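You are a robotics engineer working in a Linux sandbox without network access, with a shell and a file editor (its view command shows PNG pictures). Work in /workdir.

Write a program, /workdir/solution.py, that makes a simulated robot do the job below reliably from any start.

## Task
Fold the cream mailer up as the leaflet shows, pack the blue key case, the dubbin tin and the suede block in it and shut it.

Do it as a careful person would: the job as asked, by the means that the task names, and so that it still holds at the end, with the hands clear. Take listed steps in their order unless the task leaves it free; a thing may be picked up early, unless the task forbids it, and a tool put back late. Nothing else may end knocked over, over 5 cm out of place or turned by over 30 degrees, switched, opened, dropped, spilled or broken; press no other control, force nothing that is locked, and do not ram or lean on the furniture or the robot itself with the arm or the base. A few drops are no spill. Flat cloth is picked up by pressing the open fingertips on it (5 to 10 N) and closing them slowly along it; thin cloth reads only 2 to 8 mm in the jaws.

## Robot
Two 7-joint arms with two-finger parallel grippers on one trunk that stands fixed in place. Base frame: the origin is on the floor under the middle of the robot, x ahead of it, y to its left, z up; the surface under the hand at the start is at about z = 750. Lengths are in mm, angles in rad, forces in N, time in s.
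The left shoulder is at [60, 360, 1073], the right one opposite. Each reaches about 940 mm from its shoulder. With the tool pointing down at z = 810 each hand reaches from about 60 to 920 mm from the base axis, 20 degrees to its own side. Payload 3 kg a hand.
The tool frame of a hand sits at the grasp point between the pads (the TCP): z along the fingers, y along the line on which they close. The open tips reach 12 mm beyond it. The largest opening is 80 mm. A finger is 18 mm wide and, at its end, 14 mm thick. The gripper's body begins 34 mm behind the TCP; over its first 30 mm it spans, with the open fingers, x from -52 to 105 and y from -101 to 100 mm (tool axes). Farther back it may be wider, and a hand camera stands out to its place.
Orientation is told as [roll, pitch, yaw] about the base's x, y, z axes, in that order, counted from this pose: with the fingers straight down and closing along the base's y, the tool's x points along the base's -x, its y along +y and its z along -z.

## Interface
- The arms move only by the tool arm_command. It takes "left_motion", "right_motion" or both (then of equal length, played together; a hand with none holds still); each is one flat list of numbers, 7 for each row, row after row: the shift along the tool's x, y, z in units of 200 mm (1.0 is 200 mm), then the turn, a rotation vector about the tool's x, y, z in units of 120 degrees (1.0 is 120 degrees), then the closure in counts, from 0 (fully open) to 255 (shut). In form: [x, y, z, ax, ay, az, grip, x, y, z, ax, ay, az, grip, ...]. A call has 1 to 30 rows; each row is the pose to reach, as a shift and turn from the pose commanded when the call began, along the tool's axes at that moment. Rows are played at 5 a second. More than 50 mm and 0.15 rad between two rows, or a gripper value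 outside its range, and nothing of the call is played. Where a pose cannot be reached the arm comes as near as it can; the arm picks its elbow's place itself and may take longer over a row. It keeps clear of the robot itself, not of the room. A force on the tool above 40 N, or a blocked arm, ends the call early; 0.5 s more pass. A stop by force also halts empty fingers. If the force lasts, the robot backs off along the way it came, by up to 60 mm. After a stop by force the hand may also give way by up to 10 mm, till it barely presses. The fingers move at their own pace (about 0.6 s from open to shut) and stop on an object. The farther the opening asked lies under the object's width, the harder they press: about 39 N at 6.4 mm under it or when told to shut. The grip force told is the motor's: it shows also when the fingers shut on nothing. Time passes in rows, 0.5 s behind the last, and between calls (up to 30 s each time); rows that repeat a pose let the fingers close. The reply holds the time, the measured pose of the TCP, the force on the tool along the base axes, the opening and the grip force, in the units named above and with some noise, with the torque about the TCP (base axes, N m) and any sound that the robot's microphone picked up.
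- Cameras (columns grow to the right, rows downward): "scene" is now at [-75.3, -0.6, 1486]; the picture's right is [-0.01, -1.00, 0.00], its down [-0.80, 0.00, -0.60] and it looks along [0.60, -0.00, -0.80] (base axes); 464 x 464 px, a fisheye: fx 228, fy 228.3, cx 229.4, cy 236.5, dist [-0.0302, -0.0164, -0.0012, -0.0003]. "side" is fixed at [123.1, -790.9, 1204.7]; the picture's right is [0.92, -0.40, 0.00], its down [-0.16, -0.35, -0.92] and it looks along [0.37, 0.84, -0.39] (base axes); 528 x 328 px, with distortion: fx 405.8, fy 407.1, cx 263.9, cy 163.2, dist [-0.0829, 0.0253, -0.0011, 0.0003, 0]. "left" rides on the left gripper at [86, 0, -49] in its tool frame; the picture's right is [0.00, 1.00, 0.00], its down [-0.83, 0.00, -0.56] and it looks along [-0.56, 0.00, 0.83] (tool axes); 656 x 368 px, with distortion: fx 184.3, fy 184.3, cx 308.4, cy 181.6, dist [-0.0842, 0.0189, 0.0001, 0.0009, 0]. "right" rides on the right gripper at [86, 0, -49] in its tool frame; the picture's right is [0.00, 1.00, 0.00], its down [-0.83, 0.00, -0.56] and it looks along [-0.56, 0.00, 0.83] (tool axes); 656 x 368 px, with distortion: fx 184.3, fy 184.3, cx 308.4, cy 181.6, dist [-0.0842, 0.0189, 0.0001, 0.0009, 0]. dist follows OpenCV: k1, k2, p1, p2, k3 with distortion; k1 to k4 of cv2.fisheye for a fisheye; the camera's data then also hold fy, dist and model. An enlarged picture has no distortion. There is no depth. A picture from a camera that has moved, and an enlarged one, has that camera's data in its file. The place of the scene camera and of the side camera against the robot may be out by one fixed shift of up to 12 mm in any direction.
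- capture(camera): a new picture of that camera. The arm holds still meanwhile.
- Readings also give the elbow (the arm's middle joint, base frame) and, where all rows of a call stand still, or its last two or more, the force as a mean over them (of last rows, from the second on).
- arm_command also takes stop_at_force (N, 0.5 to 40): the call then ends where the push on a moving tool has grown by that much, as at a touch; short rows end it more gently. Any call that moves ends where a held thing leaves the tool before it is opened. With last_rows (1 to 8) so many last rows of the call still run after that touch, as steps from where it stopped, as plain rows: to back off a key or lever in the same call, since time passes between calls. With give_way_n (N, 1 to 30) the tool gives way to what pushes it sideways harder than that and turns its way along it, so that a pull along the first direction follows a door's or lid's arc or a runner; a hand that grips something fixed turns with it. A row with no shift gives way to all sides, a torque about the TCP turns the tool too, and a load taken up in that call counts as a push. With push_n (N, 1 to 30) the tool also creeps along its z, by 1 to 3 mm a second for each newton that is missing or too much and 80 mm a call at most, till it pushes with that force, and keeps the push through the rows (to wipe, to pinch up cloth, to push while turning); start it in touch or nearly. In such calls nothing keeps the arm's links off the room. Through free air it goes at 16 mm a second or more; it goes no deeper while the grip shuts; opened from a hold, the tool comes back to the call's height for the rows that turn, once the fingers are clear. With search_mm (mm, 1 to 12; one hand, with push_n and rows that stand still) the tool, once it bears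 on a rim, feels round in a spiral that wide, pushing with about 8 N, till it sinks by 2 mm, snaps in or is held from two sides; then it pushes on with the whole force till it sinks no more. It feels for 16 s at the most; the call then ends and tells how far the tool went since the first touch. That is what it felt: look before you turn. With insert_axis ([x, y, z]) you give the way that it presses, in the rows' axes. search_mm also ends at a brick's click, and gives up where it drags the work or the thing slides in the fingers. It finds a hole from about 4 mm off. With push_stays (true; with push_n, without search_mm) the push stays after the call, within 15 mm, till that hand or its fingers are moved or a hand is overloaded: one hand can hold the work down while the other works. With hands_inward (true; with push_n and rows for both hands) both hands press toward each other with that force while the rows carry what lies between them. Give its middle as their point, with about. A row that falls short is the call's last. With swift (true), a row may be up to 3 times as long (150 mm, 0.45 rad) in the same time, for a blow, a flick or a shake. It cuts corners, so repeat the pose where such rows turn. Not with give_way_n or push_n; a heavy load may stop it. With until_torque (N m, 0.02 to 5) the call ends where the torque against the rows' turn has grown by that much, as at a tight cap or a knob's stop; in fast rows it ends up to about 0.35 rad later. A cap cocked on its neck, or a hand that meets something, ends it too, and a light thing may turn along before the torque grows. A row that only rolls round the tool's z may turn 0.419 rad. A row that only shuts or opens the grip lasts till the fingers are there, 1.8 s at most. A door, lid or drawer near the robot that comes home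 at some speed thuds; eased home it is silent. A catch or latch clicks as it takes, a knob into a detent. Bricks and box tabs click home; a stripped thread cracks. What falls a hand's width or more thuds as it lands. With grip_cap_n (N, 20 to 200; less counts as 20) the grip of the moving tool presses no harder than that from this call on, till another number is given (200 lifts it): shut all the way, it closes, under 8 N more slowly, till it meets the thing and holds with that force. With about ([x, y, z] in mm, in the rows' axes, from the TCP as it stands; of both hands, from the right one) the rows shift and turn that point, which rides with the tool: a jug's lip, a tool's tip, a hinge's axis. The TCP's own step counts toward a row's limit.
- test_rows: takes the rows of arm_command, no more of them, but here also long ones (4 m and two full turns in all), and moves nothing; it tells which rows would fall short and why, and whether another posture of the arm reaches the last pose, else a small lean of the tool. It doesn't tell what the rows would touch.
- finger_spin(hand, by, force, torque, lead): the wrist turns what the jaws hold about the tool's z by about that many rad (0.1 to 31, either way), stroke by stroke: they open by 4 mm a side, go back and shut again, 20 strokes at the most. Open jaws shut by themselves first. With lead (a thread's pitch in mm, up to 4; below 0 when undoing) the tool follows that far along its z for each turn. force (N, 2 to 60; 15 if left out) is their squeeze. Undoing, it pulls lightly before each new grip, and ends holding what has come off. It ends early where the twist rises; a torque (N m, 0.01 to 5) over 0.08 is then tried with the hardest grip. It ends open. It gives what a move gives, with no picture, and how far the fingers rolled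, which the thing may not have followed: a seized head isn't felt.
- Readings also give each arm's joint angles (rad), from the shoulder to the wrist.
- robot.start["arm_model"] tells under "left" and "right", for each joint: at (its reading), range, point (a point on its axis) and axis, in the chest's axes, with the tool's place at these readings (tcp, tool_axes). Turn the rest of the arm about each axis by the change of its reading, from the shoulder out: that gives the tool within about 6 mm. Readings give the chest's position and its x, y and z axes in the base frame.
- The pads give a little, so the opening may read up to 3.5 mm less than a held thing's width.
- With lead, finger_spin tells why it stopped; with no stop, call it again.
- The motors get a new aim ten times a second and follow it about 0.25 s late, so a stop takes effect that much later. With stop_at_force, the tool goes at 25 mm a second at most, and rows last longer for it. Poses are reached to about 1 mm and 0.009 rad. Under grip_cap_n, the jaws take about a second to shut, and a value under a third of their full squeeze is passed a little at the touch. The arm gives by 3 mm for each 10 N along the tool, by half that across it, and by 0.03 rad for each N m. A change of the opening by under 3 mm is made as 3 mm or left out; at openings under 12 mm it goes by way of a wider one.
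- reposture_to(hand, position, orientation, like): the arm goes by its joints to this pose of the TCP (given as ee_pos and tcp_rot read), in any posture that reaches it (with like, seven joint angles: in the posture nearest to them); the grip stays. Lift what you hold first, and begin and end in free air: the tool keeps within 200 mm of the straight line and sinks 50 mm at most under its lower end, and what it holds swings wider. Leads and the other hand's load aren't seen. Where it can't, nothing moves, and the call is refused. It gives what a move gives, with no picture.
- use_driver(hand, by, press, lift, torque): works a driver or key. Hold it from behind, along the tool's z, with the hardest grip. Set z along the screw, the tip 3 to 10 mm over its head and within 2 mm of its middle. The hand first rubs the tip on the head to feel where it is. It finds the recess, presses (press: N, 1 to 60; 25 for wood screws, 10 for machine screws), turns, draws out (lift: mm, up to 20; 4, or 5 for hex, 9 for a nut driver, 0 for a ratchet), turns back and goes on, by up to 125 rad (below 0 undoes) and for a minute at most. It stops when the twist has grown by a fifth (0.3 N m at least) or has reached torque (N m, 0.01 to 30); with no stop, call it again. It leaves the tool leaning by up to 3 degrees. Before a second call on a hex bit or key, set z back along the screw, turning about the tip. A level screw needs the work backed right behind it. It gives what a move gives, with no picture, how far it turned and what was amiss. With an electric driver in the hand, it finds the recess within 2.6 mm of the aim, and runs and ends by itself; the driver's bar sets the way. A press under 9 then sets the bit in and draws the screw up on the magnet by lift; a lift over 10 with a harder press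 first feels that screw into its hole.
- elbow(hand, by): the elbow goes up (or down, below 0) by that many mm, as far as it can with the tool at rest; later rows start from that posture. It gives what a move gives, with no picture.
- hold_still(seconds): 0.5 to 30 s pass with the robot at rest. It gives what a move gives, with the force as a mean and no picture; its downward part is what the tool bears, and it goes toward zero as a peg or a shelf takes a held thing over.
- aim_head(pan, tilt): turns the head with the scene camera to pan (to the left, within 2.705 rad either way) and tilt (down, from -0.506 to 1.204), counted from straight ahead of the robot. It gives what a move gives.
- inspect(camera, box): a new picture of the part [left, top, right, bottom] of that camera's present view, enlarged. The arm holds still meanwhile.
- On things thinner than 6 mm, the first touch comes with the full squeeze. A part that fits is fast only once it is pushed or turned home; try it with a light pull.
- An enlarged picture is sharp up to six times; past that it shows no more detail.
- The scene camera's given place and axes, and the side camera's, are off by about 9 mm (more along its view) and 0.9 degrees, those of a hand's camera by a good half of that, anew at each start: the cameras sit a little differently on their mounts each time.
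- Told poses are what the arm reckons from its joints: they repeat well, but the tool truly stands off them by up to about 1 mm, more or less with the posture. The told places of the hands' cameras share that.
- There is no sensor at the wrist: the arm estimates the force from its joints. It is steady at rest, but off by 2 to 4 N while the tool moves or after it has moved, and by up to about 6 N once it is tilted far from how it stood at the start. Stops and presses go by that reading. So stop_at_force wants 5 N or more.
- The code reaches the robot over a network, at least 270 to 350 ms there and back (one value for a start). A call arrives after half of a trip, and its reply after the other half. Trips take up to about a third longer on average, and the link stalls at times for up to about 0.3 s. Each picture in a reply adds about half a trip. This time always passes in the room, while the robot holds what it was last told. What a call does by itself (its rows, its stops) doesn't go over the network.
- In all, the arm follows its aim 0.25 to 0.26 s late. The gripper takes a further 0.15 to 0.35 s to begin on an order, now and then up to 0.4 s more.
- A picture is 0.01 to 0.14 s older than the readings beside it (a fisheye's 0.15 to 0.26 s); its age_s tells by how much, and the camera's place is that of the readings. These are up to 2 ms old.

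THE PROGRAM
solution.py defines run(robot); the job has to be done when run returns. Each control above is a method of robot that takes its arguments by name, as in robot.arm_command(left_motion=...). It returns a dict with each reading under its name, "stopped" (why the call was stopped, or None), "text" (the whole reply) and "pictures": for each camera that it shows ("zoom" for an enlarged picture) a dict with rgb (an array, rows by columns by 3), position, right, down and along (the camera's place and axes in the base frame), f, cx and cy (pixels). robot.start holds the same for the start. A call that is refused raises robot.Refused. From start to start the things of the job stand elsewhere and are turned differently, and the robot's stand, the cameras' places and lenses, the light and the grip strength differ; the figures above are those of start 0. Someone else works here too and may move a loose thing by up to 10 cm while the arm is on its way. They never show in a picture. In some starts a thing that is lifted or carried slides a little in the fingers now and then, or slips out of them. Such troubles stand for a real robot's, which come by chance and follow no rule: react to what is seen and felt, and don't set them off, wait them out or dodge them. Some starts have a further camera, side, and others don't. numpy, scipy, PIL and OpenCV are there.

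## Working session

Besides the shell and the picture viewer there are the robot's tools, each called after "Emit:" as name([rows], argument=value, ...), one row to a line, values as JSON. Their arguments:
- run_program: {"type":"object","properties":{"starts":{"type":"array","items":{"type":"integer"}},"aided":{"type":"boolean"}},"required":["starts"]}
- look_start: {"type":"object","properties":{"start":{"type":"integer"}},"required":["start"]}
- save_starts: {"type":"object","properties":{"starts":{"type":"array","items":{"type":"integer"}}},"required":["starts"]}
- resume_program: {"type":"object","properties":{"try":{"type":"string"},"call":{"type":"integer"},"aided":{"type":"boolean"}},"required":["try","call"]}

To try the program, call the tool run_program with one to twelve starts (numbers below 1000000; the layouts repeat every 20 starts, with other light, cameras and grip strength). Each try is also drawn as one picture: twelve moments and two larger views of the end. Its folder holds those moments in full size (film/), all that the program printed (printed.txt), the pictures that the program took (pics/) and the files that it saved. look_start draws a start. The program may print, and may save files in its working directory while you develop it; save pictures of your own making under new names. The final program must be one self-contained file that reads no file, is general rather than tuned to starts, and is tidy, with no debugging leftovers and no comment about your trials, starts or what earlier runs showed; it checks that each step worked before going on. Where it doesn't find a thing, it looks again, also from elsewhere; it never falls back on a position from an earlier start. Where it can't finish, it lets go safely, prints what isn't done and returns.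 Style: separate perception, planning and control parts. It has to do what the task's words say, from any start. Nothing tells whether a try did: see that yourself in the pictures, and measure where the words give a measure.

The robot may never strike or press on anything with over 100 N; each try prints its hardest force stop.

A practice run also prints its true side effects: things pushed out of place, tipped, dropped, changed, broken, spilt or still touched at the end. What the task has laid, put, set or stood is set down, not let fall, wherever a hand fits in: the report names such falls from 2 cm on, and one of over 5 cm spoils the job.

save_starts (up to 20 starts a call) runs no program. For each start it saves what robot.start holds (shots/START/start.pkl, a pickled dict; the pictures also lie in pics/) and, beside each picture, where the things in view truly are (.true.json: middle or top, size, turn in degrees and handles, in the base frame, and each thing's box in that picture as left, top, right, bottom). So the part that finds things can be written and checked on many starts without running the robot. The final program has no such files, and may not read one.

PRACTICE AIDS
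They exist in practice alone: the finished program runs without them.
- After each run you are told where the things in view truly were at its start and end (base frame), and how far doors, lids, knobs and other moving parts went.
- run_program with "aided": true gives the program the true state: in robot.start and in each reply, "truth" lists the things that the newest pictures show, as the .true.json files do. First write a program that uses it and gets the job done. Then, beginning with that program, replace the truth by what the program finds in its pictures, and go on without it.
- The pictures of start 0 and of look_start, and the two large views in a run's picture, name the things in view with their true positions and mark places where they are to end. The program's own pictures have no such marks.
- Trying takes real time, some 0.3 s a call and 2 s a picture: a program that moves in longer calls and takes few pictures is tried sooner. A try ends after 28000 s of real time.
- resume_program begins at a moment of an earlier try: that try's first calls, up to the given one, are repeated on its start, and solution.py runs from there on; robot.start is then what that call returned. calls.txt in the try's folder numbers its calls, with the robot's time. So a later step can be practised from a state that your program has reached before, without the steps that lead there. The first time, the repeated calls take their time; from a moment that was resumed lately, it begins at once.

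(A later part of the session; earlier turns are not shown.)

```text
truly, at the start (base frame, mm): cream mailer middle [625.0, -182.0, 751.0], turned -5.0 degrees; blue key case middle [537.0, 274.0, 758.0], turned -47.0 degrees; cream mailer inside top [625.0, -178.0, 753.0], turned -5.0 degrees; dubbin tin middle [462.0, -381.0, 758.0], turned 15.0 degrees; suede block middle [774.0, -329.0, 758.0], turned 27.0 degrees; cream mailer left front ear middle [503.0, -258.0, 751.0], turned to -0.0 degrees (shut 90.0, open 0.0); cream mailer left wall top middle [468.0, -169.0, 751.0], turned to 0.0 degrees (shut 90.0, open 0.0); cream mailer left outer wall middle [501.0, -172.0, 751.0], turned to -0.0 degrees (shut 90.0, open 0.0); cream mailer left inner wall middle [434.0, -166.0, 751.0], turned to 0.0 degrees (shut 90.0, open 0.0); cream mailer front wall middle [617.0, -268.0, 751.0], turned to 0.0 degrees (shut 90.0, open 0.0); cream mailer left lid wing middle [535.0, -1.0, 751.0], turned to 0.0 degrees (shut 90.0, open 0.0); cream mailer left back ear middle [518.0, -87.0, 751.0], turned to 0.0 degrees (shut 90.0, open 0.0); cream mailer right front ear middle [732.0, -277.0, 751.0], turned to -0.0 degrees (shut 90.0, open 0.0); cream mailer back wall middle [632.0, -95.0, 751.0], turned to -0.0 degrees (shut 90.0, open 0.0); cream mailer lid middle [640.0, -10.0, 751.0], turned to -0.0 degrees (shut 90.0, open 0.0); cream mailer tuck flap middle [647.0, 71.0, 751.0], turned to -0.0 degrees (shut 90.0, open 0.0)
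truly, at the end (base frame, mm): cream mailer middle [496.0, 15.0, 751.0], turned -96.0 degrees; blue key case middle [501.0, 61.0, 761.0], turned -4.0 degrees; cream mailer inside top [500.0, 15.0, 753.0], turned -96.0 degrees; dubbin tin middle [495.0, -25.0, 761.0], turned -1.0 degrees; suede block middle [500.0, 15.0, 761.0], turned 175.0 degrees; cream mailer left wall top middle [505.0, 105.0, 812.0], turned to 91.8 degrees (shut 90.0, open 0.0); cream mailer right wall top middle [486.0, -74.0, 812.0], turned to 92.8 degrees (shut 90.0, open 0.0); cream mailer left lid wing middle [505.0, 95.0, 790.0], turned to 94.7 degrees (shut 90.0, open 0.0); cream mailer left outer wall middle [506.0, 108.0, 782.0], turned to 89.5 degrees (shut 90.0, open 0.0); cream mailer left front ear middle [474.0, 108.0, 781.0], turned to 89.5 degrees (shut 90.0, open 0.0); cream mailer left inner wall middle [505.0, 101.0, 782.0], turned to 87.6 degrees (shut 90.0, open 0.0); cream mailer left back ear middle [537.0, 102.0, 781.0], turned to 89.5 degrees (shut 90.0, open 0.0); cream mailer right outer wall middle [486.0, -78.0, 782.0], turned to 89.6 degrees (shut 90.0, open 0.0); cream mailer right lid wing middle [489.0, -61.0, 790.0], turned to 102.9 degrees (shut 90.0, open 0.0); cream mailer right back ear middle [518.0, -78.0, 781.0], turned to 89.5 degrees (shut 90.0, open 0.0); cream mailer right inner wall middle [487.0, -71.0, 782.0], turned to 86.5 degrees (shut 90.0, open 0.0)
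truly, parts that move: cream mailer left front ear turns from 90 (shut) to 0 (open) degrees: -0 at the start, -11.3 to 164.1 on the way, 89.5 at the end; cream mailer left wall top turns from 90 (shut) to 0 (open) degrees: 0 at the start, -0.2 to 92.4 on the way, 91.8 at the end; cream mailer left outer wall turns from 90 (shut) to 0 (open) degrees: -0 at the start, -0.1 to 90.5 on the way, 89.5 at the end; cream mailer left inner wall turns from 90 (shut) to 0 (open) degrees: 0 at the start, 0 to 109.1 on the way, 87.6 at the end; cream mailer front wall turns from 90 (shut) to 0 (open) degrees: 0 at the start, 0 to 142.9 on the way, 89.7 at the end; cream mailer left lid wing turns from 90 (shut) to 0 (open) degrees: 0 at the start, 0 to 172 on the way, 94.7 at the end; cream mailer left back ear turns from 90 (shut) to 0 (open) degrees: 0 at the start, -18 to 150.2 on the way, 89.5 at the end; cream mailer right front ear turns from 90 (shut) to 0 (open) degrees: -0 at the start, -11.3 to 163.3 on the way, 89.5 at the end
The mailer is folded, packed and shut.
```

View /workdir/runs/068_start247/film.png

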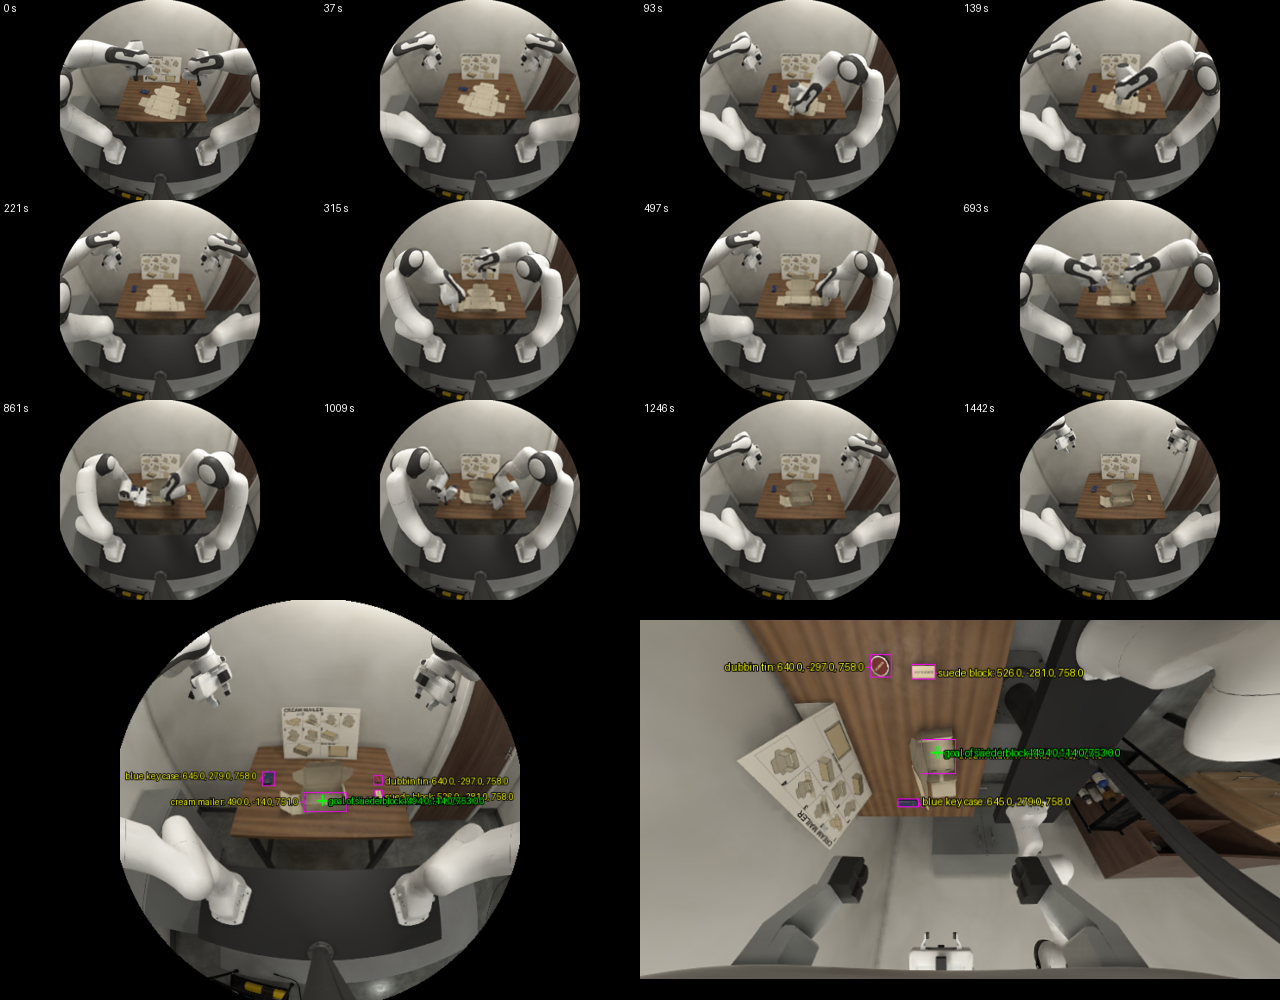

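```bash
cd /workdir && cp solution.py solution_068.py && ls runs/068_start247 && ls runs/068_start247/pics | wc -l && head -5 runs/068_start247/calls.txt && cat runs/068_start247/printed.txt | head
```

```text
calls.txt
film
film.png
pics
printed.txt
solution.py
266
1 3.6 s arm_command
2 4.9 s aim_head
3 5.2 s capture
4 7.6 s aim_head
5 7.9 s inspect
Stopped: the left wall stays flat. Not done: roll the left wall over, pack the things, turn the left wing in, shut the lid.
```

```bash
cd /workdir && sed -n 1,470p src/d_control.py
```

```text
# =================================================================================================
# Control
# =================================================================================================

MAX_ROWS = 30
# An open tray has the rims of a shut box too, so the last look starts from a lid that sprang back.
SPRUNG_LID = {'lid': 45, 'tuck': 67, 'left wing': 97, 'right wing': 103}


class Failed(Exception):
    """A step did not work and could not be put right."""


class Blocked(Exception):
    """A motion ended early."""


class Overloaded(Blocked):
    """The robot stopped a motion because of the force on a hand."""


class OutOfReach(Blocked):
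    """The arm could not follow a motion."""


class Arms:
    """Turns aims into rows for the robot and keeps its latest readings."""

    def __init__(self, robot):
        self.robot, self.reading = robot, robot.start
        self.told = {hand: self.at(hand) for hand in HANDS}
        self.leaflet, self.clicks = None, 0
        self.models = {hand: Arm(robot.start['arm_model'][hand], robot.start['chest position'])
                       for hand in HANDS}
        self.postures = {hand: standby_postures(hand, self.models[hand], self.posture(hand))
                         for hand in HANDS}

    def posture(self, hand):
        return self.reading[f'{hand}_joint angles']

    def at(self, hand):
        rotation = Rotation.from_euler('xyz', self.reading[f'{hand}_tcp_rot']).as_matrix()
        return Aim(np.array(self.reading[f'{hand}_ee_pos']), rotation @ tool(180),
                   self.reading[f'{hand}_grip_width'])

    def settle(self, hand):
        self.told[hand] = jaws(self.at(hand), self.told[hand].width)

    def rows(self, hand, steps):
        tcp, axes, _ = self.told[hand]
        return [float(number) for step in steps for number in (
            *((step.tcp - tcp) @ axes / 200),
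            *(Rotation.from_matrix(axes.T @ step.axes).as_rotvec(degrees=True) / 120),
            np.clip(255 * (1 - step.width / 80), 0, 255))]

    def send(self, steps, options):
        """Make one call. Return the number of rows that were played, and why it ended early."""
        self.reading = self.robot.arm_command(
            **{f'{hand}_motion': self.rows(hand, own) for hand, own in steps.items()}, **options)
        self.told.update({hand: own[-1] for hand, own in steps.items()})
        self.clicks += str(self.reading.get('heard')).count('click')
        stopped = self.reading['stopped']
        if stopped or 'out of reach' in self.reading['text']:
            for hand in steps:
                self.settle(hand)
            if not stopped:
                raise OutOfReach('a pose was out of reach')
            self.press_again(*(hand for hand in HANDS if hand not in steps))
        row = re.search(r'row (\d+)', stopped or '')
        return int(row[1]) if row else MAX_ROWS, stopped

    def press_again(self, *hands):
        """A stop leaves both arms slack; a hand that was holding the work takes up its aim."""
        for hand in hands:
            wanted = self.told[hand]
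            self.settle(hand)
            if np.linalg.norm(wanted.tcp - self.told[hand].tcp) > 2:
                steps = between(self.told[hand], wanted, 3, 2)
                self.send({hand: steps[:MAX_ROWS - 1] + [wanted]}, {})

    def play(self, strokes, speed=200, carrying=False, jolts=0, **options):
        """Play a stroke on one hand or on both.

        Card that slips from the jaws does not end it, nor do up to `jolts` stops by force.
        """
        while any(strokes.values()):
            steps = {hand: through([self.told[hand], *aims], speed / 5, 8)
                     for hand, aims in strokes.items()}
            count = max(map(len, steps.values()))
            steps = {hand: own + own[-1:] * (count - len(own)) for hand, own in steps.items()}
            next_rows = {hand: own[:MAX_ROWS] for hand, own in steps.items()}
            done, stopped = self.send(next_rows, options)
            if stopped and 'held thing' not in stopped:
                done, jolts = done - 1, jolts - 1
            if stopped and (carrying or jolts < 0):
                raise Overloaded(stopped) if 'force' in stopped else Blocked(stopped)
            strokes = {hand: own[done:] for hand, own in steps.items()}

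    def travel(self, goals):
        """Move through free air."""
        self.play({hand: route(hand, self.told[hand], goal, self.leaflet)
                   for hand, goal in goals.items()})
        for hand in goals:
            self.settle(hand)

    def reposture(self, hand, posture):
        """Go to the standby joint by joint."""
        tcp, axes, _ = standby(hand)
        try:
            self.reading = self.robot.reposture_to(
                hand=hand, position=tcp.tolist(), like=posture.tolist(),
                orientation=Rotation.from_matrix(axes @ tool(180)).as_euler('xyz').tolist())
        except self.robot.Refused as refusal:
            raise OutOfReach(refusal) from refusal
        self.settle(hand)

    def stand_by(self, *hands):
        away = [hand for hand in hands
                if len(between(self.told[hand], standby(hand), 5, 2)) > 1]
        try:
            self.travel({hand: standby(hand) for hand in away})
        except OutOfReach:
            for hand in away:
                self.reposture(hand, self.postures[hand][0])

    def reaches(self, hand, aims):
        """Ask the robot whether it would get through some aims from its present posture."""
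        way = route(hand, self.told[hand], aims[0]) + through(aims, 39, 7.9)
        picks = np.linspace(0, len(way) - 1, min(len(way), MAX_ROWS)).round().astype(int)
        rows = self.rows(hand, [way[index] for index in picks])
        try:
            reply = self.robot.test_rows(**{f'{hand}_motion': rows})
        except self.robot.Refused:
            return True
        return 'fall short' not in reply['text']

    def prepare(self, hand, aims, keep_off=()):
        """At the standby, take a posture that will do for all of some aims."""
        self.stand_by(hand)
        other_arm = self.models[OTHER[hand]].spine(np.array([self.posture(OTHER[hand])]))[0]
        ranked = ranked_postures(hand, self.models[hand],
                                 np.vstack([self.posture(hand), self.postures[hand]]), aims,
                                 np.array([*other_arm, *keep_off]))
        for posture in ranked[:4] + ranked[:1]:
            if np.abs(posture - self.posture(hand)).max() > 0.02:
                self.reposture(hand, posture)
            if self.reaches(hand, aims):
                return

    def set_out(self, hand, aims):
        self.prepare(hand, aims)
        self.travel({hand: aims[0]})


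class Hand:
    """One hand, playing strokes on the mailer."""

    def __init__(self, name, job):
        self.name, self.job, self.arms = name, job, job.arms
        self.flipped = False

    def own(self, target):
        target = flipped(target) if self.flipped else target
        return mirrored(target) if self.name == 'left' else target

    def in_world(self, stroke):
        return {self.name: [placed(self.job.mailer, self.own(target)) for target in stroke]}

    def play(self, stroke, speed=200, **options):
        self.arms.play(self.in_world(stroke), speed, **options)

    def travel(self, target):
        self.arms.travel({self.name: placed(self.job.mailer, self.own(target))})

    def prepare(self, *strokes):
        self.arms.prepare(self.name, self.in_world(sum(strokes, []))[self.name])

    def set_out(self, *strokes):
        """Go to where the first stroke begins, in a posture that will do for all of them."""
        self.prepare(*strokes)
        self.travel(strokes[0][0])

    def press(self, steps, force, speed=200):
        """Go on step by step until the hand pushes down with this force."""
        for step in steps:
            if self.push > force:
                break
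            try:
                self.play([step, step], speed)
            except Overloaded:
                break

    def back_off(self):
        """Let go and draw back, whatever the hand was doing."""
        here = self.arms.at(self.name)
        opened = jaws(here, min(80, here.width + 25))
        drawn = drawn_back(moved(opened, 6 * Z), 70)
        for stroke in ([moved(opened, 6 * Z)] * 3, [drawn, moved(drawn, 70 * Z)]):
            with suppress(Blocked):
                self.arms.play({self.name: stroke}, 120, grip_cap_n=200)
        self.arms.settle(self.name)

    @property
    def held(self):
        return self.own(unplaced(self.job.mailer, self.arms.told[self.name]))

    @property
    def measured(self):
        return self.own(unplaced(self.job.mailer, self.arms.at(self.name)))

    @property
    def width(self):
        return self.arms.at(self.name).width

    @property
    def height(self):
        return tip_of(self.arms.at(self.name))[2] - TABLE_Z

    @property
    def grip(self):
        return self.arms.reading[f'{self.name}_finger_force']

    @property
    def force(self):
        force = self.arms.reading[f'{self.name}_contact_force'] @ self.job.mailer.axes
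        return force * (SIDE[self.name], 1, 1)

    @property
    def push(self):
        return self.force[2]


class Eyes:
    """Takes the pictures and keeps the corrections of the cameras' mounts."""

    def __init__(self, robot, arms):
        self.robot, self.arms = robot, arms
        self.wholes = {hand: (View(hand, robot.start['pictures'][hand]), arms.at(hand))
                       for hand in HANDS}
        self.reset()

    def reset(self):
        self.mounts = {camera: np.zeros(6) for camera in ('scene', *HANDS)}

    def view(self, camera, picture):
        return View(camera, picture, self.mounts[camera], [self.arms.at(hand) for hand in HANDS])

    def overview(self):
        self.robot.aim_head(pan=0.0, tilt=0.93)
        view = self.view('scene', self.robot.capture(camera='scene')['pictures']['scene'])
        self.wholes['scene'] = view, None
        return view

    def closeup(self, camera, points, margin=0):
        """An enlarged picture of the part of a camera's view that holds some points."""
        whole, then = self.wholes[camera]
        points = np.vstack([points + (x, y, 0) for x, y in product((-margin, margin), repeat=2)])
        if camera == 'scene':
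            self.robot.aim_head(pan=0.0, tilt=0.93)
        else:
            now = self.arms.at(camera)
            points = (points - now.tcp) @ now.axes @ then.axes.T + then.tcp
        pixels, size = whole.project(points), np.array([whole.width, whole.height])
        low = np.clip(pixels.min(0) - 8, 0, size - 60)
        high = np.clip(pixels.max(0) + 8, low + 60, size)
        reply = self.robot.inspect(camera=camera, box=[int(edge) for edge in (*low, *high)])
        return self.view(camera, reply['pictures']['zoom'])


class Job:
    """The steps of the task, each checked before the next begins."""

    def __init__(self, robot):
        self.arms = Arms(robot)
        self.eyes = Eyes(robot, self.arms)
        self.left, self.right = Hand('left', self), Hand('right', self)
        self.mailer = self.bench = self.near = self.far = None
        self.things, self.locked = {}, set()

    def steps(self):
        return [('look the table over', self.survey),
                ('clear the work place', self.clear_place),
                ('stand the front wall up', self.stand_front),
                ('stand the back wall up', self.stand_back),
                ('turn the ears in', self.turn_ears),
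                ('roll the right wall over', self.roll_first_wall),
                ('roll the left wall over', self.roll_second_wall),
                ('pack the things', self.pack),
                ('turn the left wing in', self.turn_left_wing),
                ('shut the lid', self.shut)]

    def let_go(self):
        for hand in (self.left, self.right):
            hand.back_off()
            hand.flipped = False

    def start_over(self):
        """With both hands out of the way, see anew how everything lies."""
        self.stand_by(self.left, self.right)
        if self.bench:
            self.look_anew()
            for name in self.things:
                if not (self.in_box(name) and self.fold('lid') > 20):
                    self.things[name] = self.locate(name)

    # ----- looking -------------------------------------------------------------------------------

    def look(self, expected=None, cameras=('scene', *HANDS)):
        """Bring the mailer up to date; `expected` holds guesses for the folds just worked on."""
        guess = self.mailer.folded(expected or {})
        for margin in (0, 40, 120, 120):
            outline = np.vstack(guess.outlines() + self.mailer.outlines())
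            views = [self.eyes.closeup(camera, outline, margin) for camera in cameras]
            found = fit_mailer(guess, views, list(expected or {}))
            if share_shown(found, views) < 0.33:
                cameras = ('scene', *HANDS)
            elif np.linalg.norm(found.origin - guess.origin) > 20 + margin / 2:
                guess = found
            else:
                self.mailer = found
                return
        raise Failed('the mailer does not show')

    def look_anew(self):
        """Look with no fold taken for granted, but those inside a locked wall."""
        self.look({name: self.fold(name) for name in list(PANELS)[1:]
                   if 'wing' in name or name.split()[0] not in self.locked})

    def locate(self, name, camera='scene'):
        """Look for a thing where it was last seen, then all over the table with each camera."""
        def find(camera, near, reach):
            view = self.eyes.closeup(camera, np.array([near]), reach - 20)
            return (find_on_table(view, name, near, reach, self.mailer, self.bench)
                    or camera == 'scene' and len(self.locked) == 2
                    and find_in_box(view, name, self.mailer))

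        if name in self.things and (found := find(camera, self.things[name].origin, 150)):
            return found
        self.stand_by(self.left, self.right)
        for camera, middle in product(('scene', *HANDS), self.bench.patches()):
            if found := find(camera, middle, 250):
                return found
        raise Failed(f'the {name} does not show')

    def fold(self, name):
        return self.mailer.folds[name]

    def until(self, done, action, hands, tries, trouble):
        """Repeat an action until it has worked, drawing the hands back whenever it is blocked."""
        for _ in range(tries):
            if done():
                return
            try:
                action()
            except Blocked:
                for hand in hands:
                    hand.back_off()
                self.look_anew()
        if not done():
            raise Failed(trouble)

    def stand_by(self, *hands):
        self.arms.stand_by(*(hand.name for hand in hands))

    def survey(self):
        self.arms.stand_by(*HANDS)
        self.eyes.reset()
        overview = self.eyes.overview()
        self.mailer, match = find_flat_blank(overview)
        if match < 0.4:
            raise Failed('the blank does not show')
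        views = [self.eyes.closeup('scene', self.mailer.to_world(1.1 * FLAT_OUTLINE))]
        for azimuth in (180, 0):
            self.arms.travel({hand: over_blank(hand, self.mailer, azimuth) for hand in HANDS})
            views += [self.eyes.closeup(hand, self.mailer.to_world(1.1 * FLAT_OUTLINE))
                      for hand in HANDS]
        self.mailer = calibrate(self.mailer, views)
        if share_shown(self.mailer, views) < 0.5:
            raise Failed('the cameras disagree about the blank')
        self.arms.stand_by(*HANDS)
        self.bench = find_bench(overview, self.mailer)
        self.arms.leaflet = self.bench.leaflet_points()
        self.near, self.far = work_places(self.bench)
        for name in THING_SIZE:
            self.things[name] = self.locate(name)

    # ----- moving the things ---------------------------------------------------------------------

    def hand_for(self, place):
        return self.left if place.y > self.far.y else self.right

    def obstacles(self, name):
        others = [thing_points(other, thing) for other, thing in self.things.items()
                  if other != name]
        return np.vstack([card_points(self.mailer), self.arms.leaflet, *others])

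    def grasp_for(self, name, to_pack):
        thing = self.things[name]
        return choose_grasp(self.hand_for(thing).name, name, thing, self.obstacles(name), to_pack)

    def pick_up(self, name, hand, to_pack):
        """Look at a thing from just above it and take it between the jaws."""
        for _ in range(4):
            before = self.things[name]
            self.arms.travel({hand.name: drawn_back(self.grasp_for(name, to_pack).open, 100)})
            self.things[name] = self.locate(name, hand.name)
            if self.hand_for(self.things[name]) is not hand or to_pack and self.in_box(name):
                raise Blocked(f'the {name} lies elsewhere')
            if np.linalg.norm(self.things[name].origin - before.origin) < 20:
                break
        grasp = self.grasp_for(name, to_pack)
        self.arms.travel({hand.name: drawn_back(grasp.open, 60)})
        self.arms.play({hand.name: [drawn_back(grasp.open, 22)] * 2})
        self.arms.play({hand.name: [grasp.open] + [jaws(grasp.open, 0)] * 4}, 50, grip_cap_n=200)
        if abs(hand.width - grasp.span + 1.5) > 5:
            raise Blocked(f'the jaws missed the {name}')
        return grasp

    def park(self, name, swept):
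        def place_for(grasp):
            others = [thing for other, thing in self.things.items() if other != name]
            return parking_aim(hand.name, name, grasp, swept, self.far, self.bench, others)

        hand = self.hand_for(self.things[name])
        self.work_alone(hand)
        grasp = self.grasp_for(name, to_pack=False)
        self.arms.prepare(hand.name, route(hand.name, grasp.open, place_for(grasp)))
        grasp = self.pick_up(name, hand, to_pack=False)
        held, goal = jaws(grasp.open, 0), place_for(grasp)
        low = carry(hand.name, held, goal, self.arms.leaflet)
        self.arms.play({hand.name: [*low, moved(goal, 8 * Z), goal]}, carrying=True)
        self.things[name] = Frame(*tip_of(goal)[:2], 0.0)
        opened = jaws(goal, grasp.open.width)
        self.arms.play({hand.name: [opened] * 3 + [drawn_back(opened, 100)]})
        self.arms.settle(hand.name)
        self.things[name] = self.locate(name, hand.name)

    def clear_place(self):
        """Move the things that lie where the blank or the hands will go, or are hard to take."""
        poses = slide_path(self.mailer, self.near, self.bench) + [self.mailer, self.far]
        swept = np.vstack([card_points(Mailer(pose.x, pose.y, pose.yaw))[::3] for pose in poses])

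        def out_of_the_way(name):
            xy = self.things[name].origin[None, :2]
            return (parking_room(name, xy, swept, self.far, self.bench, [])[0] > 0
                    and self.grasp_for(name, to_pack=True).merit > 5)

        for name in THING_SIZE:
            self.until(lambda: out_of_the_way(name), lambda: self.park(name, swept),
                       [self.hand_for(self.things[name])], 4, f'the {name} is in the way')

    # ----- the front and back walls --------------------------------------------------------------

    def work_alone(self, hand):
        self.arms.stand_by(OTHER[hand.name])

    def front_hand(self, goal_yaw):
        name, turned = front_grip(self.mailer, goal_yaw)
        hand = getattr(self, name)
        self.work_alone(hand)
        hand.flipped = turned
        return hand

    def lever(self, hand, pry):
        hand.play(pry.straddle(), grip_cap_n=200)
        for _ in range(5):
            rock, shift = pry.levelling(hand.measured), pry.easing(hand.force)
            if not rock and np.abs(shift / (0.5, 0.5, 0.9)).max() < 1:
```

```bash
cd /workdir && sed -n 470,873p src/d_control.py
```

```text
            if not rock and np.abs(shift / (0.5, 0.5, 0.9)).max() < 1:
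                break
            hand.play([moved(pry.rocked(hand.held, rock), shift)] * 2)
        held = jaws(hand.held, hand.width)
        width = held.width - 4
        hand.play([jaws(moved(held, -0.05 * row * Z), width) for row in range(1, 5)], grip_cap_n=20)
        stiffness = np.clip(hand.grip / max(hand.width - width, 1), 1.5, 4)
        for number, leg in enumerate(pry.tilts()):
            closing = (pry.SQUEEZE - hand.grip) / stiffness
            width -= max(closing, 3.05) if closing > (0.5 if number else 1.5) else 0
            stroke = [pry.lifted(held, angle) for angle in leg]
            hand.play([jaws(step, width) for step in stroke + stroke[-1:]])
            if hand.grip < 2:
                break
            held = moved(held, min(pry.easing(hand.force)[2] + 1, 0) * Z)
        hand.play(pry.leave(jaws(hand.held, hand.width)), jolts=1, grip_cap_n=200)
        self.arms.settle(hand.name)

    def make_room(self):
        """Each pry shoves the loose blank a little toward its lid, so keep that side free."""
        if by := lack_of_room(self.mailer, self.bench):
            strokes = {hand: push_back(hand, self.mailer, by) for hand in HANDS}
            for hand, stroke in strokes.items():
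                self.arms.set_out(hand, stroke)
            self.arms.play(strokes, 100)
            x, y, _ = self.mailer.to_world(-by * Y)
            self.mailer = replace(self.mailer, x=x, y=y)

    def pry(self, hand, flap):
        """Lift the edge of a flap that lies flat, far enough to get a finger under it."""
        def lift():
            if flap == 'front':
                self.make_room()
                self.work_alone(hand)
            pry = Pry(flap, self.fold(flap))
            hand.set_out([pry.look()], pry.straddle(), [pry.lifted(pry.straddle()[-1], 34)])
            self.look(cameras=('scene', hand.name))
            self.lever(hand, Pry(flap, self.fold(flap)))
            self.look({flap: self.fold(flap) + 12}, ('scene', hand.name))

        demands = iter(Pry.ENOUGH[flap] - np.linspace(0, 3, 13))
        self.until(lambda: self.fold(flap) >= next(demands), lift, [hand], 12,
                   f'the {flap} flap stays flat')

    def pinch(self, hand, stroke):
        hand.play(stroke, jolts=1, grip_cap_n=200)
        if not 0.8 < hand.width < 6:
            raise Blocked('the jaws missed the front wall')

    def slide(self, goal):
        """Draw the blank to a place by its standing front wall."""
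        def there():
            return (np.hypot(self.mailer.x - goal.x, self.mailer.y - goal.y) < 12
                    and abs(wrap(self.mailer.yaw - goal.yaw)) < 5)

        def draw():
            leg = split_path(slide_path(self.mailer, goal, self.bench))[0]
            hand = self.front_hand(leg[-1].yaw)
            grip = hand.own(pinch_front(90, 35, 0, 30)[-1])
            self.arms.set_out(hand.name, [placed(self.mailer, hand.own(Pry('front').look())),
                                          *(placed(pose, grip) for pose in leg)])
            self.look(cameras=('scene', hand.name))
            self.pinch(hand, pinch_front(self.fold('front'), 35, 0, 30))
            grip = hand.own(hand.held)
            self.arms.play({hand.name: [placed(pose, moved(grip, 1.5 * Z))
                                        for pose in finely([self.mailer, *leg[1:]])]
                            + [placed(leg[-1], grip)]})
            self.mailer = Mailer(leg[-1].x, leg[-1].y, leg[-1].yaw, self.mailer.folds)
            hand.play(unpinch(hand.held, 72, self.fold('front')))
            self.arms.settle(hand.name)
            self.look({'front': self.fold('front') + 2}, ('scene', hand.name))

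        self.until(there, draw, [self.left, self.right], 4, 'the blank did not slide into place')
        self.left.flipped = self.right.flipped = False
        self.stand_by(self.left, self.right)
        self.look()

    def hold_flat(self, hand):
        stroke = hand.in_world(press_flat())[hand.name]
        self.arms.prepare(hand.name, stroke, over_floor(self.mailer))
        hand.travel(press_flat()[0])
        hand.play(press_flat())
        hand.play([moved(hand.held, np.clip((hand.push - 17) / 2.6, -4, 3) * Z)] * 2)

    def leave_flat(self, hand):
        hand.play(lift_off(hand.held))
        self.stand_by(hand)

    def stand_front(self):
        hand = self.front_hand(self.mailer.yaw)

        def hook():
            self.pry(hand, 'front')
            hand.set_out([Pry('front').look()], hook_front(20), bend_front(hook_front(20)[-1]))
            hand.play(hook_front(self.fold('front')), grip_cap_n=20)
            hand.play([hand.held] * 2 + bend_front(hand.held), grip_cap_n=200)
            hand.travel(Pry('front').look())
            self.look({'front': 60}, ('scene', hand.name))

        self.until(lambda: self.fold('front') > 52, hook, [hand], 4,
                   'the front wall does not stand')
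        hand.flipped = False

    def stand_back(self):
        def crease():
            way_in, push, steps, away = crease_front(self.fold('front'))
            self.right.set_out(way_in, push, steps, away)
            self.right.play(push, 80)
            self.right.press(steps, 12, 15)
            self.right.play(away, 100)
            self.stand_by(self.right)
            self.look({'front': 75}, ('scene', 'right'))

        def swing():
            if self.fold('back') + self.fold('lid') > 20:
                raise Failed('the lid has bent instead of the back wall')
            self.pry(self.right, 'tuck')
            hook, push, steps, away = raise_back(self.fold('tuck'))
            self.right.set_out([Pry('tuck').look()], hook, push, steps, away)
            self.right.play(hook)
            self.right.play(push, 120)
            self.right.press(steps, 24, 12)
            self.right.play(away, 120)
            self.stand_by(self.right)
            self.look({'back': 75, 'lid': 0}, ('scene', 'right'))

        if self.fold('back') > 55:
            return
        self.slide(self.near)
        self.hold_flat(self.left)
        self.until(lambda: self.fold('front') > 68, crease, [self.right], 2,
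                   'the front wall springs back')
        self.until(lambda: self.fold('back') > 55, swing, [self.right], 3,
                   'the back wall does not stand')
        self.leave_flat(self.left)

    def turn_ears(self):
        self.slide(self.far)
        for worker, holder in ((self.right, self.left), (self.left, self.right)):
            self.hold_flat(holder)
            for wall in ('back', 'front'):
                ear = f'{worker.name} {wall} ear'

                def sweep():
                    way_in, turning, away = (fold_back_ear(self.fold('back')) if wall == 'back'
                                             else fold_front_ear())
                    worker.set_out(way_in, turning, away)
                    worker.play(way_in[1:])
                    worker.play(turning, 100)
                    worker.play(away)
                    self.stand_by(worker)
                    self.look({ear: 80, wall: 72}, ('scene', worker.name))

                self.until(lambda: self.fold(ear) > 65, sweep, [worker], 3,
                           f'the {ear} springs back')
            self.leave_flat(holder)

    # ----- the side walls ------------------------------------------------------------------------

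    def hold_front(self, hand):
        stroke = pinch_front(self.fold('front'), 60, -30, 36)
        hand.set_out(stroke, tip_blank(stroke[-1], [12]))
        self.pinch(hand, stroke[1:])

    def leave_front(self, hand):
        hand.play(unpinch(hand.held, 56))
        self.stand_by(hand)

    def raise_flat_wall(self, worker, holder):
        """Tip the blank so that the worker gets under the side wall, and stand that up."""
        self.hold_front(holder)
        level = holder.held
        worker.set_out([ramp((235, 0, 110)), ramp((212, 0, 64))], raise_wall(), *roll_wall())
        self.arms.play({**holder.in_world(tip_blank(level, (4, 8, 12))),
                        **worker.in_world([ramp((235, 0, 66))])})
        worker.play([ramp((212, 0, 64))])
        self.arms.play({**holder.in_world(tip_blank(level, (9, 6, 3, 0))),
                        **worker.in_world([ramp((x, 0, 64)) for x in (210, 208, 205, 201)])})
        worker.play(raise_wall(), 120)

    def rolled(self, side):
        return (abs(self.fold(f'{side} outer') - 90) < 10
                and abs(self.fold(f'{side} top') + self.fold(f'{side} inner') - 180) < 20)

    def lock(self, hand):
        """Lean on the rolled wall and shut the jaws, which sweeps its tabs into their slots."""
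        def play(width, *heights):
            hand.play([astride_wall(z, width) for z in heights], jolts=1, grip_cap_n=200)

        for depth in (15.5, 13.5, 17) * 2:
            play(15, 26, 26, 26, 23, 21, 19, 17.5, depth)
            play(3, *[depth] * 5)
            if hand.width > 11:
                play(3, 19, 21, 23, 25, 25, 25, 23, 21, 19, depth)
            if not 7 < hand.width < 17:
                return
            play(3, 13, 11, 10, 10, 14, 17)
            play(15, 17, 17, 17)
            self.arms.settle(hand.name)
            play(15, 17, 15, 13, 11, 9, 9)
            hand.press([astride_wall(z, 15) for z in (7, 5.5)], 26)
            clicked = self.arms.clicks > 2 * len(self.locked)
            if hand.height < (19 if clicked else 18):
                self.locked.add(hand.name)
                return

    def roll_and_lock(self, hand):
        """Take a side wall from wherever it is to where its tabs are home."""
        outer, top, inner = (self.fold(f'{hand.name} {part}') for part in ('outer', 'top', 'inner'))
        self.locked.discard(hand.name)
        if self.rolled(hand.name):
            hand.set_out(clear_wall()[::-1])
            hand.play(clear_wall()[::-1])
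        else:
            over, down, sweep = roll_wall()
            upright = raise_wall_again(outer) + over if top + inner < 60 else straddle_wall(outer)
            hand.set_out([beside_wall()], upright, down, sweep)
            hand.play(upright, 120, jolts=1)
            hand.play(down + sweep, jolts=3, grip_cap_n=200)
        self.lock(hand)
        hand.play([astride_wall(20, hand.held.width)] + clear_wall())
        self.stand_by(hand)

    def look_at_wall(self, side):
        parts = ('outer', 'top', 'inner', 'front ear', 'back ear')
        self.look({f'{side} {part}': 90 for part in parts} | {'front': 88, 'back': 88})

    def lift_wall(self, worker, holder):
        side = worker.name

        def lift():
            self.raise_flat_wall(worker, holder)
            worker.play(lower_wall(), 150)
            self.leave_front(holder)
            self.stand_by(worker)
            self.look({f'{side} outer': 43, f'{side} top': 1, f'{side} inner': 1,
                       'front': max(80, self.fold('front'))})

        self.until(lambda: self.fold(f'{side} outer') > 25, lift, [worker, holder], 4,
                   f'the {side} wall stays flat')

    def roll_first_wall(self):
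        def roll():
            way_in, squeeze = square_walls()
            self.left.set_out(to_level(), way_in, squeeze, leave_walls())
            self.left.play(to_level() + way_in)
            idle = self.left.push
            self.left.play(squeeze)
            self.left.press([moved(squeeze[-1], -depth * Z) for depth in (1, 2, 3)], idle + 9)
            self.roll_and_lock(self.right)
            self.left.play(leave_walls())
            self.stand_by(self.left)
            self.look_at_wall('right')

        self.look()
        self.lift_wall(self.right, self.left)
        self.until(lambda: 'right' in self.locked and self.rolled('right'), roll,
                   [self.right, self.left], 3, 'the right wall does not lock')

    def roll_second_wall(self):
        def roll():
            self.hold_front(self.right)
            self.roll_and_lock(self.left)
            self.leave_front(self.right)
            self.look_at_wall('left')

        self.lift_wall(self.left, self.right)
        self.until(lambda: 'left' in self.locked and self.rolled('left'), roll,
                   [self.left, self.right], 3, 'the left wall does not lock')

    # ----- packing and shutting ------------------------------------------------------------------

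    def in_box(self, name):
        x, y, _ = self.mailer.to_local(self.things[name].origin)
        return abs(x) < 80 and abs(y) < 50

    def put_in(self, name):
        hand = self.hand_for(self.things[name])
        gate = placed(self.mailer, gateway(SIDE[hand.name]))
        way = [placed(self.mailer, target) for target in into_box(*BERTHS[name])]
        grasp = self.grasp_for(name, to_pack=True).open
        self.arms.set_out(hand.name, [jaws(moved(gate, 40 * Z), 80), *route(hand.name, gate, grasp),
                                      *route(hand.name, grasp, gate), *way])
        grasp = jaws(self.pick_up(name, hand, to_pack=True).open, 0)
        low = carry(hand.name, grasp, placed(self.mailer, gateway(SIDE[hand.name], 5)),
                    self.arms.leaflet)
        self.arms.play({hand.name: [*low, gate, *way, way[-1]]}, carrying=True)
        out = [jaws(target, hand.width + 6) for target in way[-1:] * 3 + way[-3::-1]]
        self.arms.play({hand.name: out + [jaws(moved(gate, 40 * Z), 80)]}, 150)
        self.things[name] = Frame(*tip_of(way[-1])[:2], self.mailer.yaw + 90)
        self.stand_by(hand)
        self.look()
        self.things[name] = self.locate(name)

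    def pack(self):
        for name in BERTHS:
            self.until(lambda: self.in_box(name), lambda: self.put_in(name),
                       [self.left, self.right], 6, f'the {name} is not in the box')

    def clamp_wing(self, hand):
        """Fold a wing flat against the lid and keep both between the jaws."""
        way_in, folding = fold_wing(max(0, self.fold(f'{hand.name} wing') - 3))
        hand.set_out(beside_wing(), way_in, folding, leave_wing(folding[-1]), lean_on_wall(),
                     beside_wing()[::-1])
        hand.play(beside_wing() + way_in)
        hand.play(folding, 80)

    def turn_left_wing(self):
        def turn_wing():
            self.hold_front(self.right)
            self.clamp_wing(self.left)
            self.left.play([self.left.held] * 4)
            self.left.play(leave_wing(self.left.held) + beside_wing()[:1], 120)
            self.stand_by(self.left)
            self.leave_front(self.right)
            self.look({'left wing': 95})

        self.until(lambda: self.fold('left wing') > 89, turn_wing, [self.left, self.right], 3,
                   'the left wing springs back')

    def take_tuck(self, lid):
        """Fold the tuck flap in and keep it and the lid between the left hand's jaws."""
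        way_in, folding = fold_tuck(self.fold('tuck'), lid)
        self.left.set_out(over_tuck(), way_in, folding, lower_lid(lid), press_lid())
        self.left.play(over_tuck() + way_in)
        self.left.play(folding, 80)

    def hold_box(self):
        hand, idle = self.right, self.right.push
        hand.play(lean_on_wall())
        hand.press([moved(hand.held, -depth * Z) for depth in np.arange(2, 15, 2)], idle + 21)

    def gather_flaps(self):
        """With the lid upright, turn the right wing and the tuck flap in."""
        self.turn_left_wing()
        self.hold_front(self.left)
        self.clamp_wing(self.right)
        self.leave_front(self.left)
        self.look({'right wing': 172}, ('scene', 'left'))
        self.take_tuck(0)
        self.left.play(lower_lid(0)[:1] * 3)
        self.right.play(leave_wing(self.right.held), 120)
        self.right.play(lean_on_wall()[:1])
        self.look({'right wing': 103, 'tuck': 110}, ('scene', 'right'))
        if self.fold('right wing') < 89:
            raise Failed('the right wing springs back')

    def tuck_in(self, lid):
        self.left.play(lower_lid(lid), 80)
        for stroke in let_tuck_go():
            self.left.play(stroke)

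    def shut(self):
        """Shut the lid from upright, from where it has sprung back to, or from nearly home."""
        left, right, lid = self.left, self.right, self.fold('lid')
        if lid < 20:
            self.gather_flaps()
            self.hold_box()
            self.tuck_in(0)
        else:
            right.set_out(beside_wing(), lean_on_wall())
            right.play(beside_wing() + lean_on_wall()[:1])
            self.hold_box()
            if lid < 70:
                self.take_tuck(lid)
                self.look({'tuck': 112}, ('scene', 'right'))
                self.tuck_in(lid)
            else:
                way_in = over_tuck() + [drawn_back(press_lid()[0], 70)]
                left.set_out(way_in, press_lid())
                left.play(way_in)
        left.play(press_lid(), 60, jolts=1)
        left.play(lift_off(left.held))
        self.stand_by(left)
        right.play(lean_on_wall()[1::-1] + beside_wing()[:1])
        self.stand_by(right)
        self.look(SPRUNG_LID)
        if self.fold('lid') < 85:
            raise Failed('the lid stands open')


def attempt(job, step):
    """Do a step, taking it up again after trouble. Return the trouble that remains, if any."""
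    trouble = None
    for _ in range(3):
        try:
            if trouble:
                job.start_over()
            step()
            return None
        except (Failed, Blocked, job.arms.robot.Refused) as error:
            trouble = error
            job.let_go()
    return trouble


def run(robot):
    job = Job(robot)
    steps = job.steps()
    for number, (_, step) in enumerate(steps):
        if trouble := attempt(job, step):
            print(f'Stopped: {trouble}. Not done: {", ".join(name for name, _ in steps[number:])}.')
            return
    print('The mailer is folded, packed and shut.')
```

```bash
cd /workdir && awk '{print $1,$2,$4,$5,$6,$7,$8,$9,$10}' runs/068_start247/calls.txt | sed -n '250,480p' | awk '{printf "%s:%s:%s ", $1, int($2), substr($3,1,3)}'; echo; ls runs/068_start247/pics | grep png | sed -n '60,133p' | tr '\n' ' '; cat build.py
```

```text
250:489:rep 251:490:tes 252:492:arm 253:495:arm 254:497:arm 255:499:rep 256:500:tes 257:502:arm 258:504:arm 259:510:arm 260:513:arm 261:517:arm 262:518:aim 263:518:ins 264:519:ins 265:526:rep 266:527:tes 267:530:arm 268:532:arm 269:536:arm 270:539:arm 271:542:arm 272:543:aim 273:544:ins 274:544:ins 275:548:arm 276:551:arm 277:552:aim 278:552:ins 279:553:ins 280:553:ins 281:560:rep 282:560:tes 283:563:arm 284:565:arm 285:568:rep 286:568:tes 287:572:arm 288:573:arm 289:574:arm 290:576:arm 291:579:arm 292:582:arm 293:586:arm 294:589:arm 295:592:arm 296:593:aim 297:594:ins 298:594:ins 299:595:ins 300:600:tes 301:602:rep 302:602:tes 303:605:rep 304:605:tes 305:607:rep 306:607:tes 307:610:rep 308:610:tes 309:614:arm 310:619:arm 311:621:arm 312:623:arm 313:624:arm 314:625:arm 315:627:rep 316:627:tes 317:631:arm 318:636:arm 319:641:arm 320:643:arm 321:645:arm 322:646:arm 323:648:arm 324:649:arm 325:651:arm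 326:652:arm 327:654:arm 328:656:aim 329:656:ins 330:657:ins 331:657:ins 332:672:arm 333:678:rep 334:679:tes 335:681:rep 336:681:tes 337:684:rep 338:684:tes 339:686:rep 340:687:tes 341:689:rep 342:690:tes 343:693:arm 344:698:arm 345:701:arm 346:702:arm 347:703:arm 348:704:arm 349:708:arm 350:710:rep 351:711:tes 352:714:arm 353:719:arm 354:724:arm 355:726:arm 356:728:arm 357:729:arm 358:730:arm 359:732:arm 360:734:arm 361:735:arm 362:737:arm 363:739:aim 364:739:ins 365:739:ins 366:740:ins 367:756:arm 368:762:rep 369:763:tes 370:765:rep 371:765:tes 372:768:rep 373:768:tes 374:770:rep 375:770:tes 376:773:rep 377:773:tes 378:777:arm 379:782:arm 380:784:arm 381:786:arm 382:787:arm 383:790:arm 384:793:rep 385:793:tes 386:797:arm 387:801:arm 388:807:arm 389:809:arm 390:816:arm 391:818:arm 392:820:arm 393:822:arm 394:826:arm 395:827:arm 396:830:arm 397:832:arm 398:834:arm 399:836:arm 400:838:arm 401:839:arm 402:841:arm 403:843:arm 404:845:arm 405:847:arm 406:850:arm 407:852:arm 408:854:arm 409:856:arm 410:859:arm 411:861:arm 412:863:arm 413:865:arm 414:867:arm 415:868:arm 416:870:arm 417:872:arm 418:874:arm 419:876:arm 420:878:arm 421:881:arm 422:883:arm 423:885:arm 424:887:arm 425:889:arm 426:892:arm 427:895:arm 428:900:arm 429:904:arm 430:905:aim 431:906:ins 432:906:ins 433:907:ins 434:915:arm 435:917:rep 436:917:tes 437:920:arm 438:923:arm 439:924:tes 440:927:arm 441:929:arm 442:930:arm 443:931:arm 444:934:arm 445:937:arm 446:941:arm 447:944:arm 448:947:arm 449:949:aim 450:949:ins 451:950:ins 452:950:ins 453:954:tes 454:957:arm 455:960:arm 456:962:rep 457:963:tes 458:966:arm 459:968:arm 460:969:arm 461:971:arm 462:973:arm 463:977:arm 464:980:arm 465:983:arm 466:986:arm 467:988:aim 468:988:ins 469:989:ins 470:989:ins 471:994:tes 472:997:arm 473:1001:arm 474:1003:rep 475:1003:tes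 476:1007:arm 477:1008:arm 478:1009:arm 479:1011:arm 480:1013:arm 
259_zoom.png 260_zoom.png 261_zoom.png 275_zoom.png 276_zoom.png 286_zoom.png 287_zoom.png 304_zoom.png 305_zoom.png 315_zoom.png 316_zoom.png 320_zoom.png 321_zoom.png 322_zoom.png 341_zoom.png 342_zoom.png 343_zoom.png 374_zoom.png 375_zoom.png 377_zoom.png 412_zoom.png 413_zoom.png 414_zoom.png 482_zoom.png 483_zoom.png 485_zoom.png 502_zoom.png 503_zoom.png 504_zoom.png 521_zoom.png 522_zoom.png 523_zoom.png 540_zoom.png 541_zoom.png 542_zoom.png 559_zoom.png 560_zoom.png 561_zoom.png 568_zoom.png 569_zoom.png 570_zoom.png 572_zoom.png 574_zoom.png 576_zoom.png 593_zoom.png 594_zoom.png 595_zoom.png 611_zoom.png 612_zoom.png 613_zoom.png 630_zoom.png 631_zoom.png 632_zoom.png 649_zoom.png 650_zoom.png 651_zoom.png 658_zoom.png 659_zoom.png 660_zoom.png 662_zoom.png 664_zoom.png 666_zoom.png 683_zoom.png 684_zoom.png 685_zoom.png 701_zoom.png 702_zoom.png 703_zoom.png 720_zoom.png 721_zoom.png 722_zoom.png 738_zoom.png 739_zoom.png 740_zoom.png # usage: build.py final | dev [cheat] [nosave] [from=RUN:STEP] [last=N] [extra=file]
import sys,glob,pickle,base64
a=sys.argv[1:]; o=dict(x.split('=') for x in a if '=' in x)
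s=''.join(open(f).read() for f in sorted(glob.glob('/workdir/src/*.py')))
if a[0]=='dev':
    call,st,first=0,'',0
    if 'from' in o:
        r,first=o['from'].split(':'); d=glob.glob('/workdir/runs/%s'%(r if '_' in r else r+'_*'))[0]
        call,st=pickle.load(open(glob.glob(d+'/**/state%s.pkl'%first,recursive=True)[0],'rb')); st['arm_model']=pickle.load(open('/workdir/shots/17/start.pkl','rb'))['arm_model']; st['over']='call' in o; call=int(o.get('call',call)); st=base64.b64encode(pickle.dumps(st)).decode(); print('resume',d.split('/')[-1],'call',call)
    s+='\nCHEAT,SAVE,CALL0,FIRST,LAST,STATE=%r,%r,%d,%d,%s,%r\n'%('cheat' in a,'nosave' not in a,call,int(first),o.get('last'),st)+open('/workdir/dev/aid.py').read()
    if 'extra' in o: s+=open(o['extra']).read()
compile(s,'solution.py','exec'); open('/workdir/solution.py','w').write(s); print(len(s.split('\n')),'lines')
```

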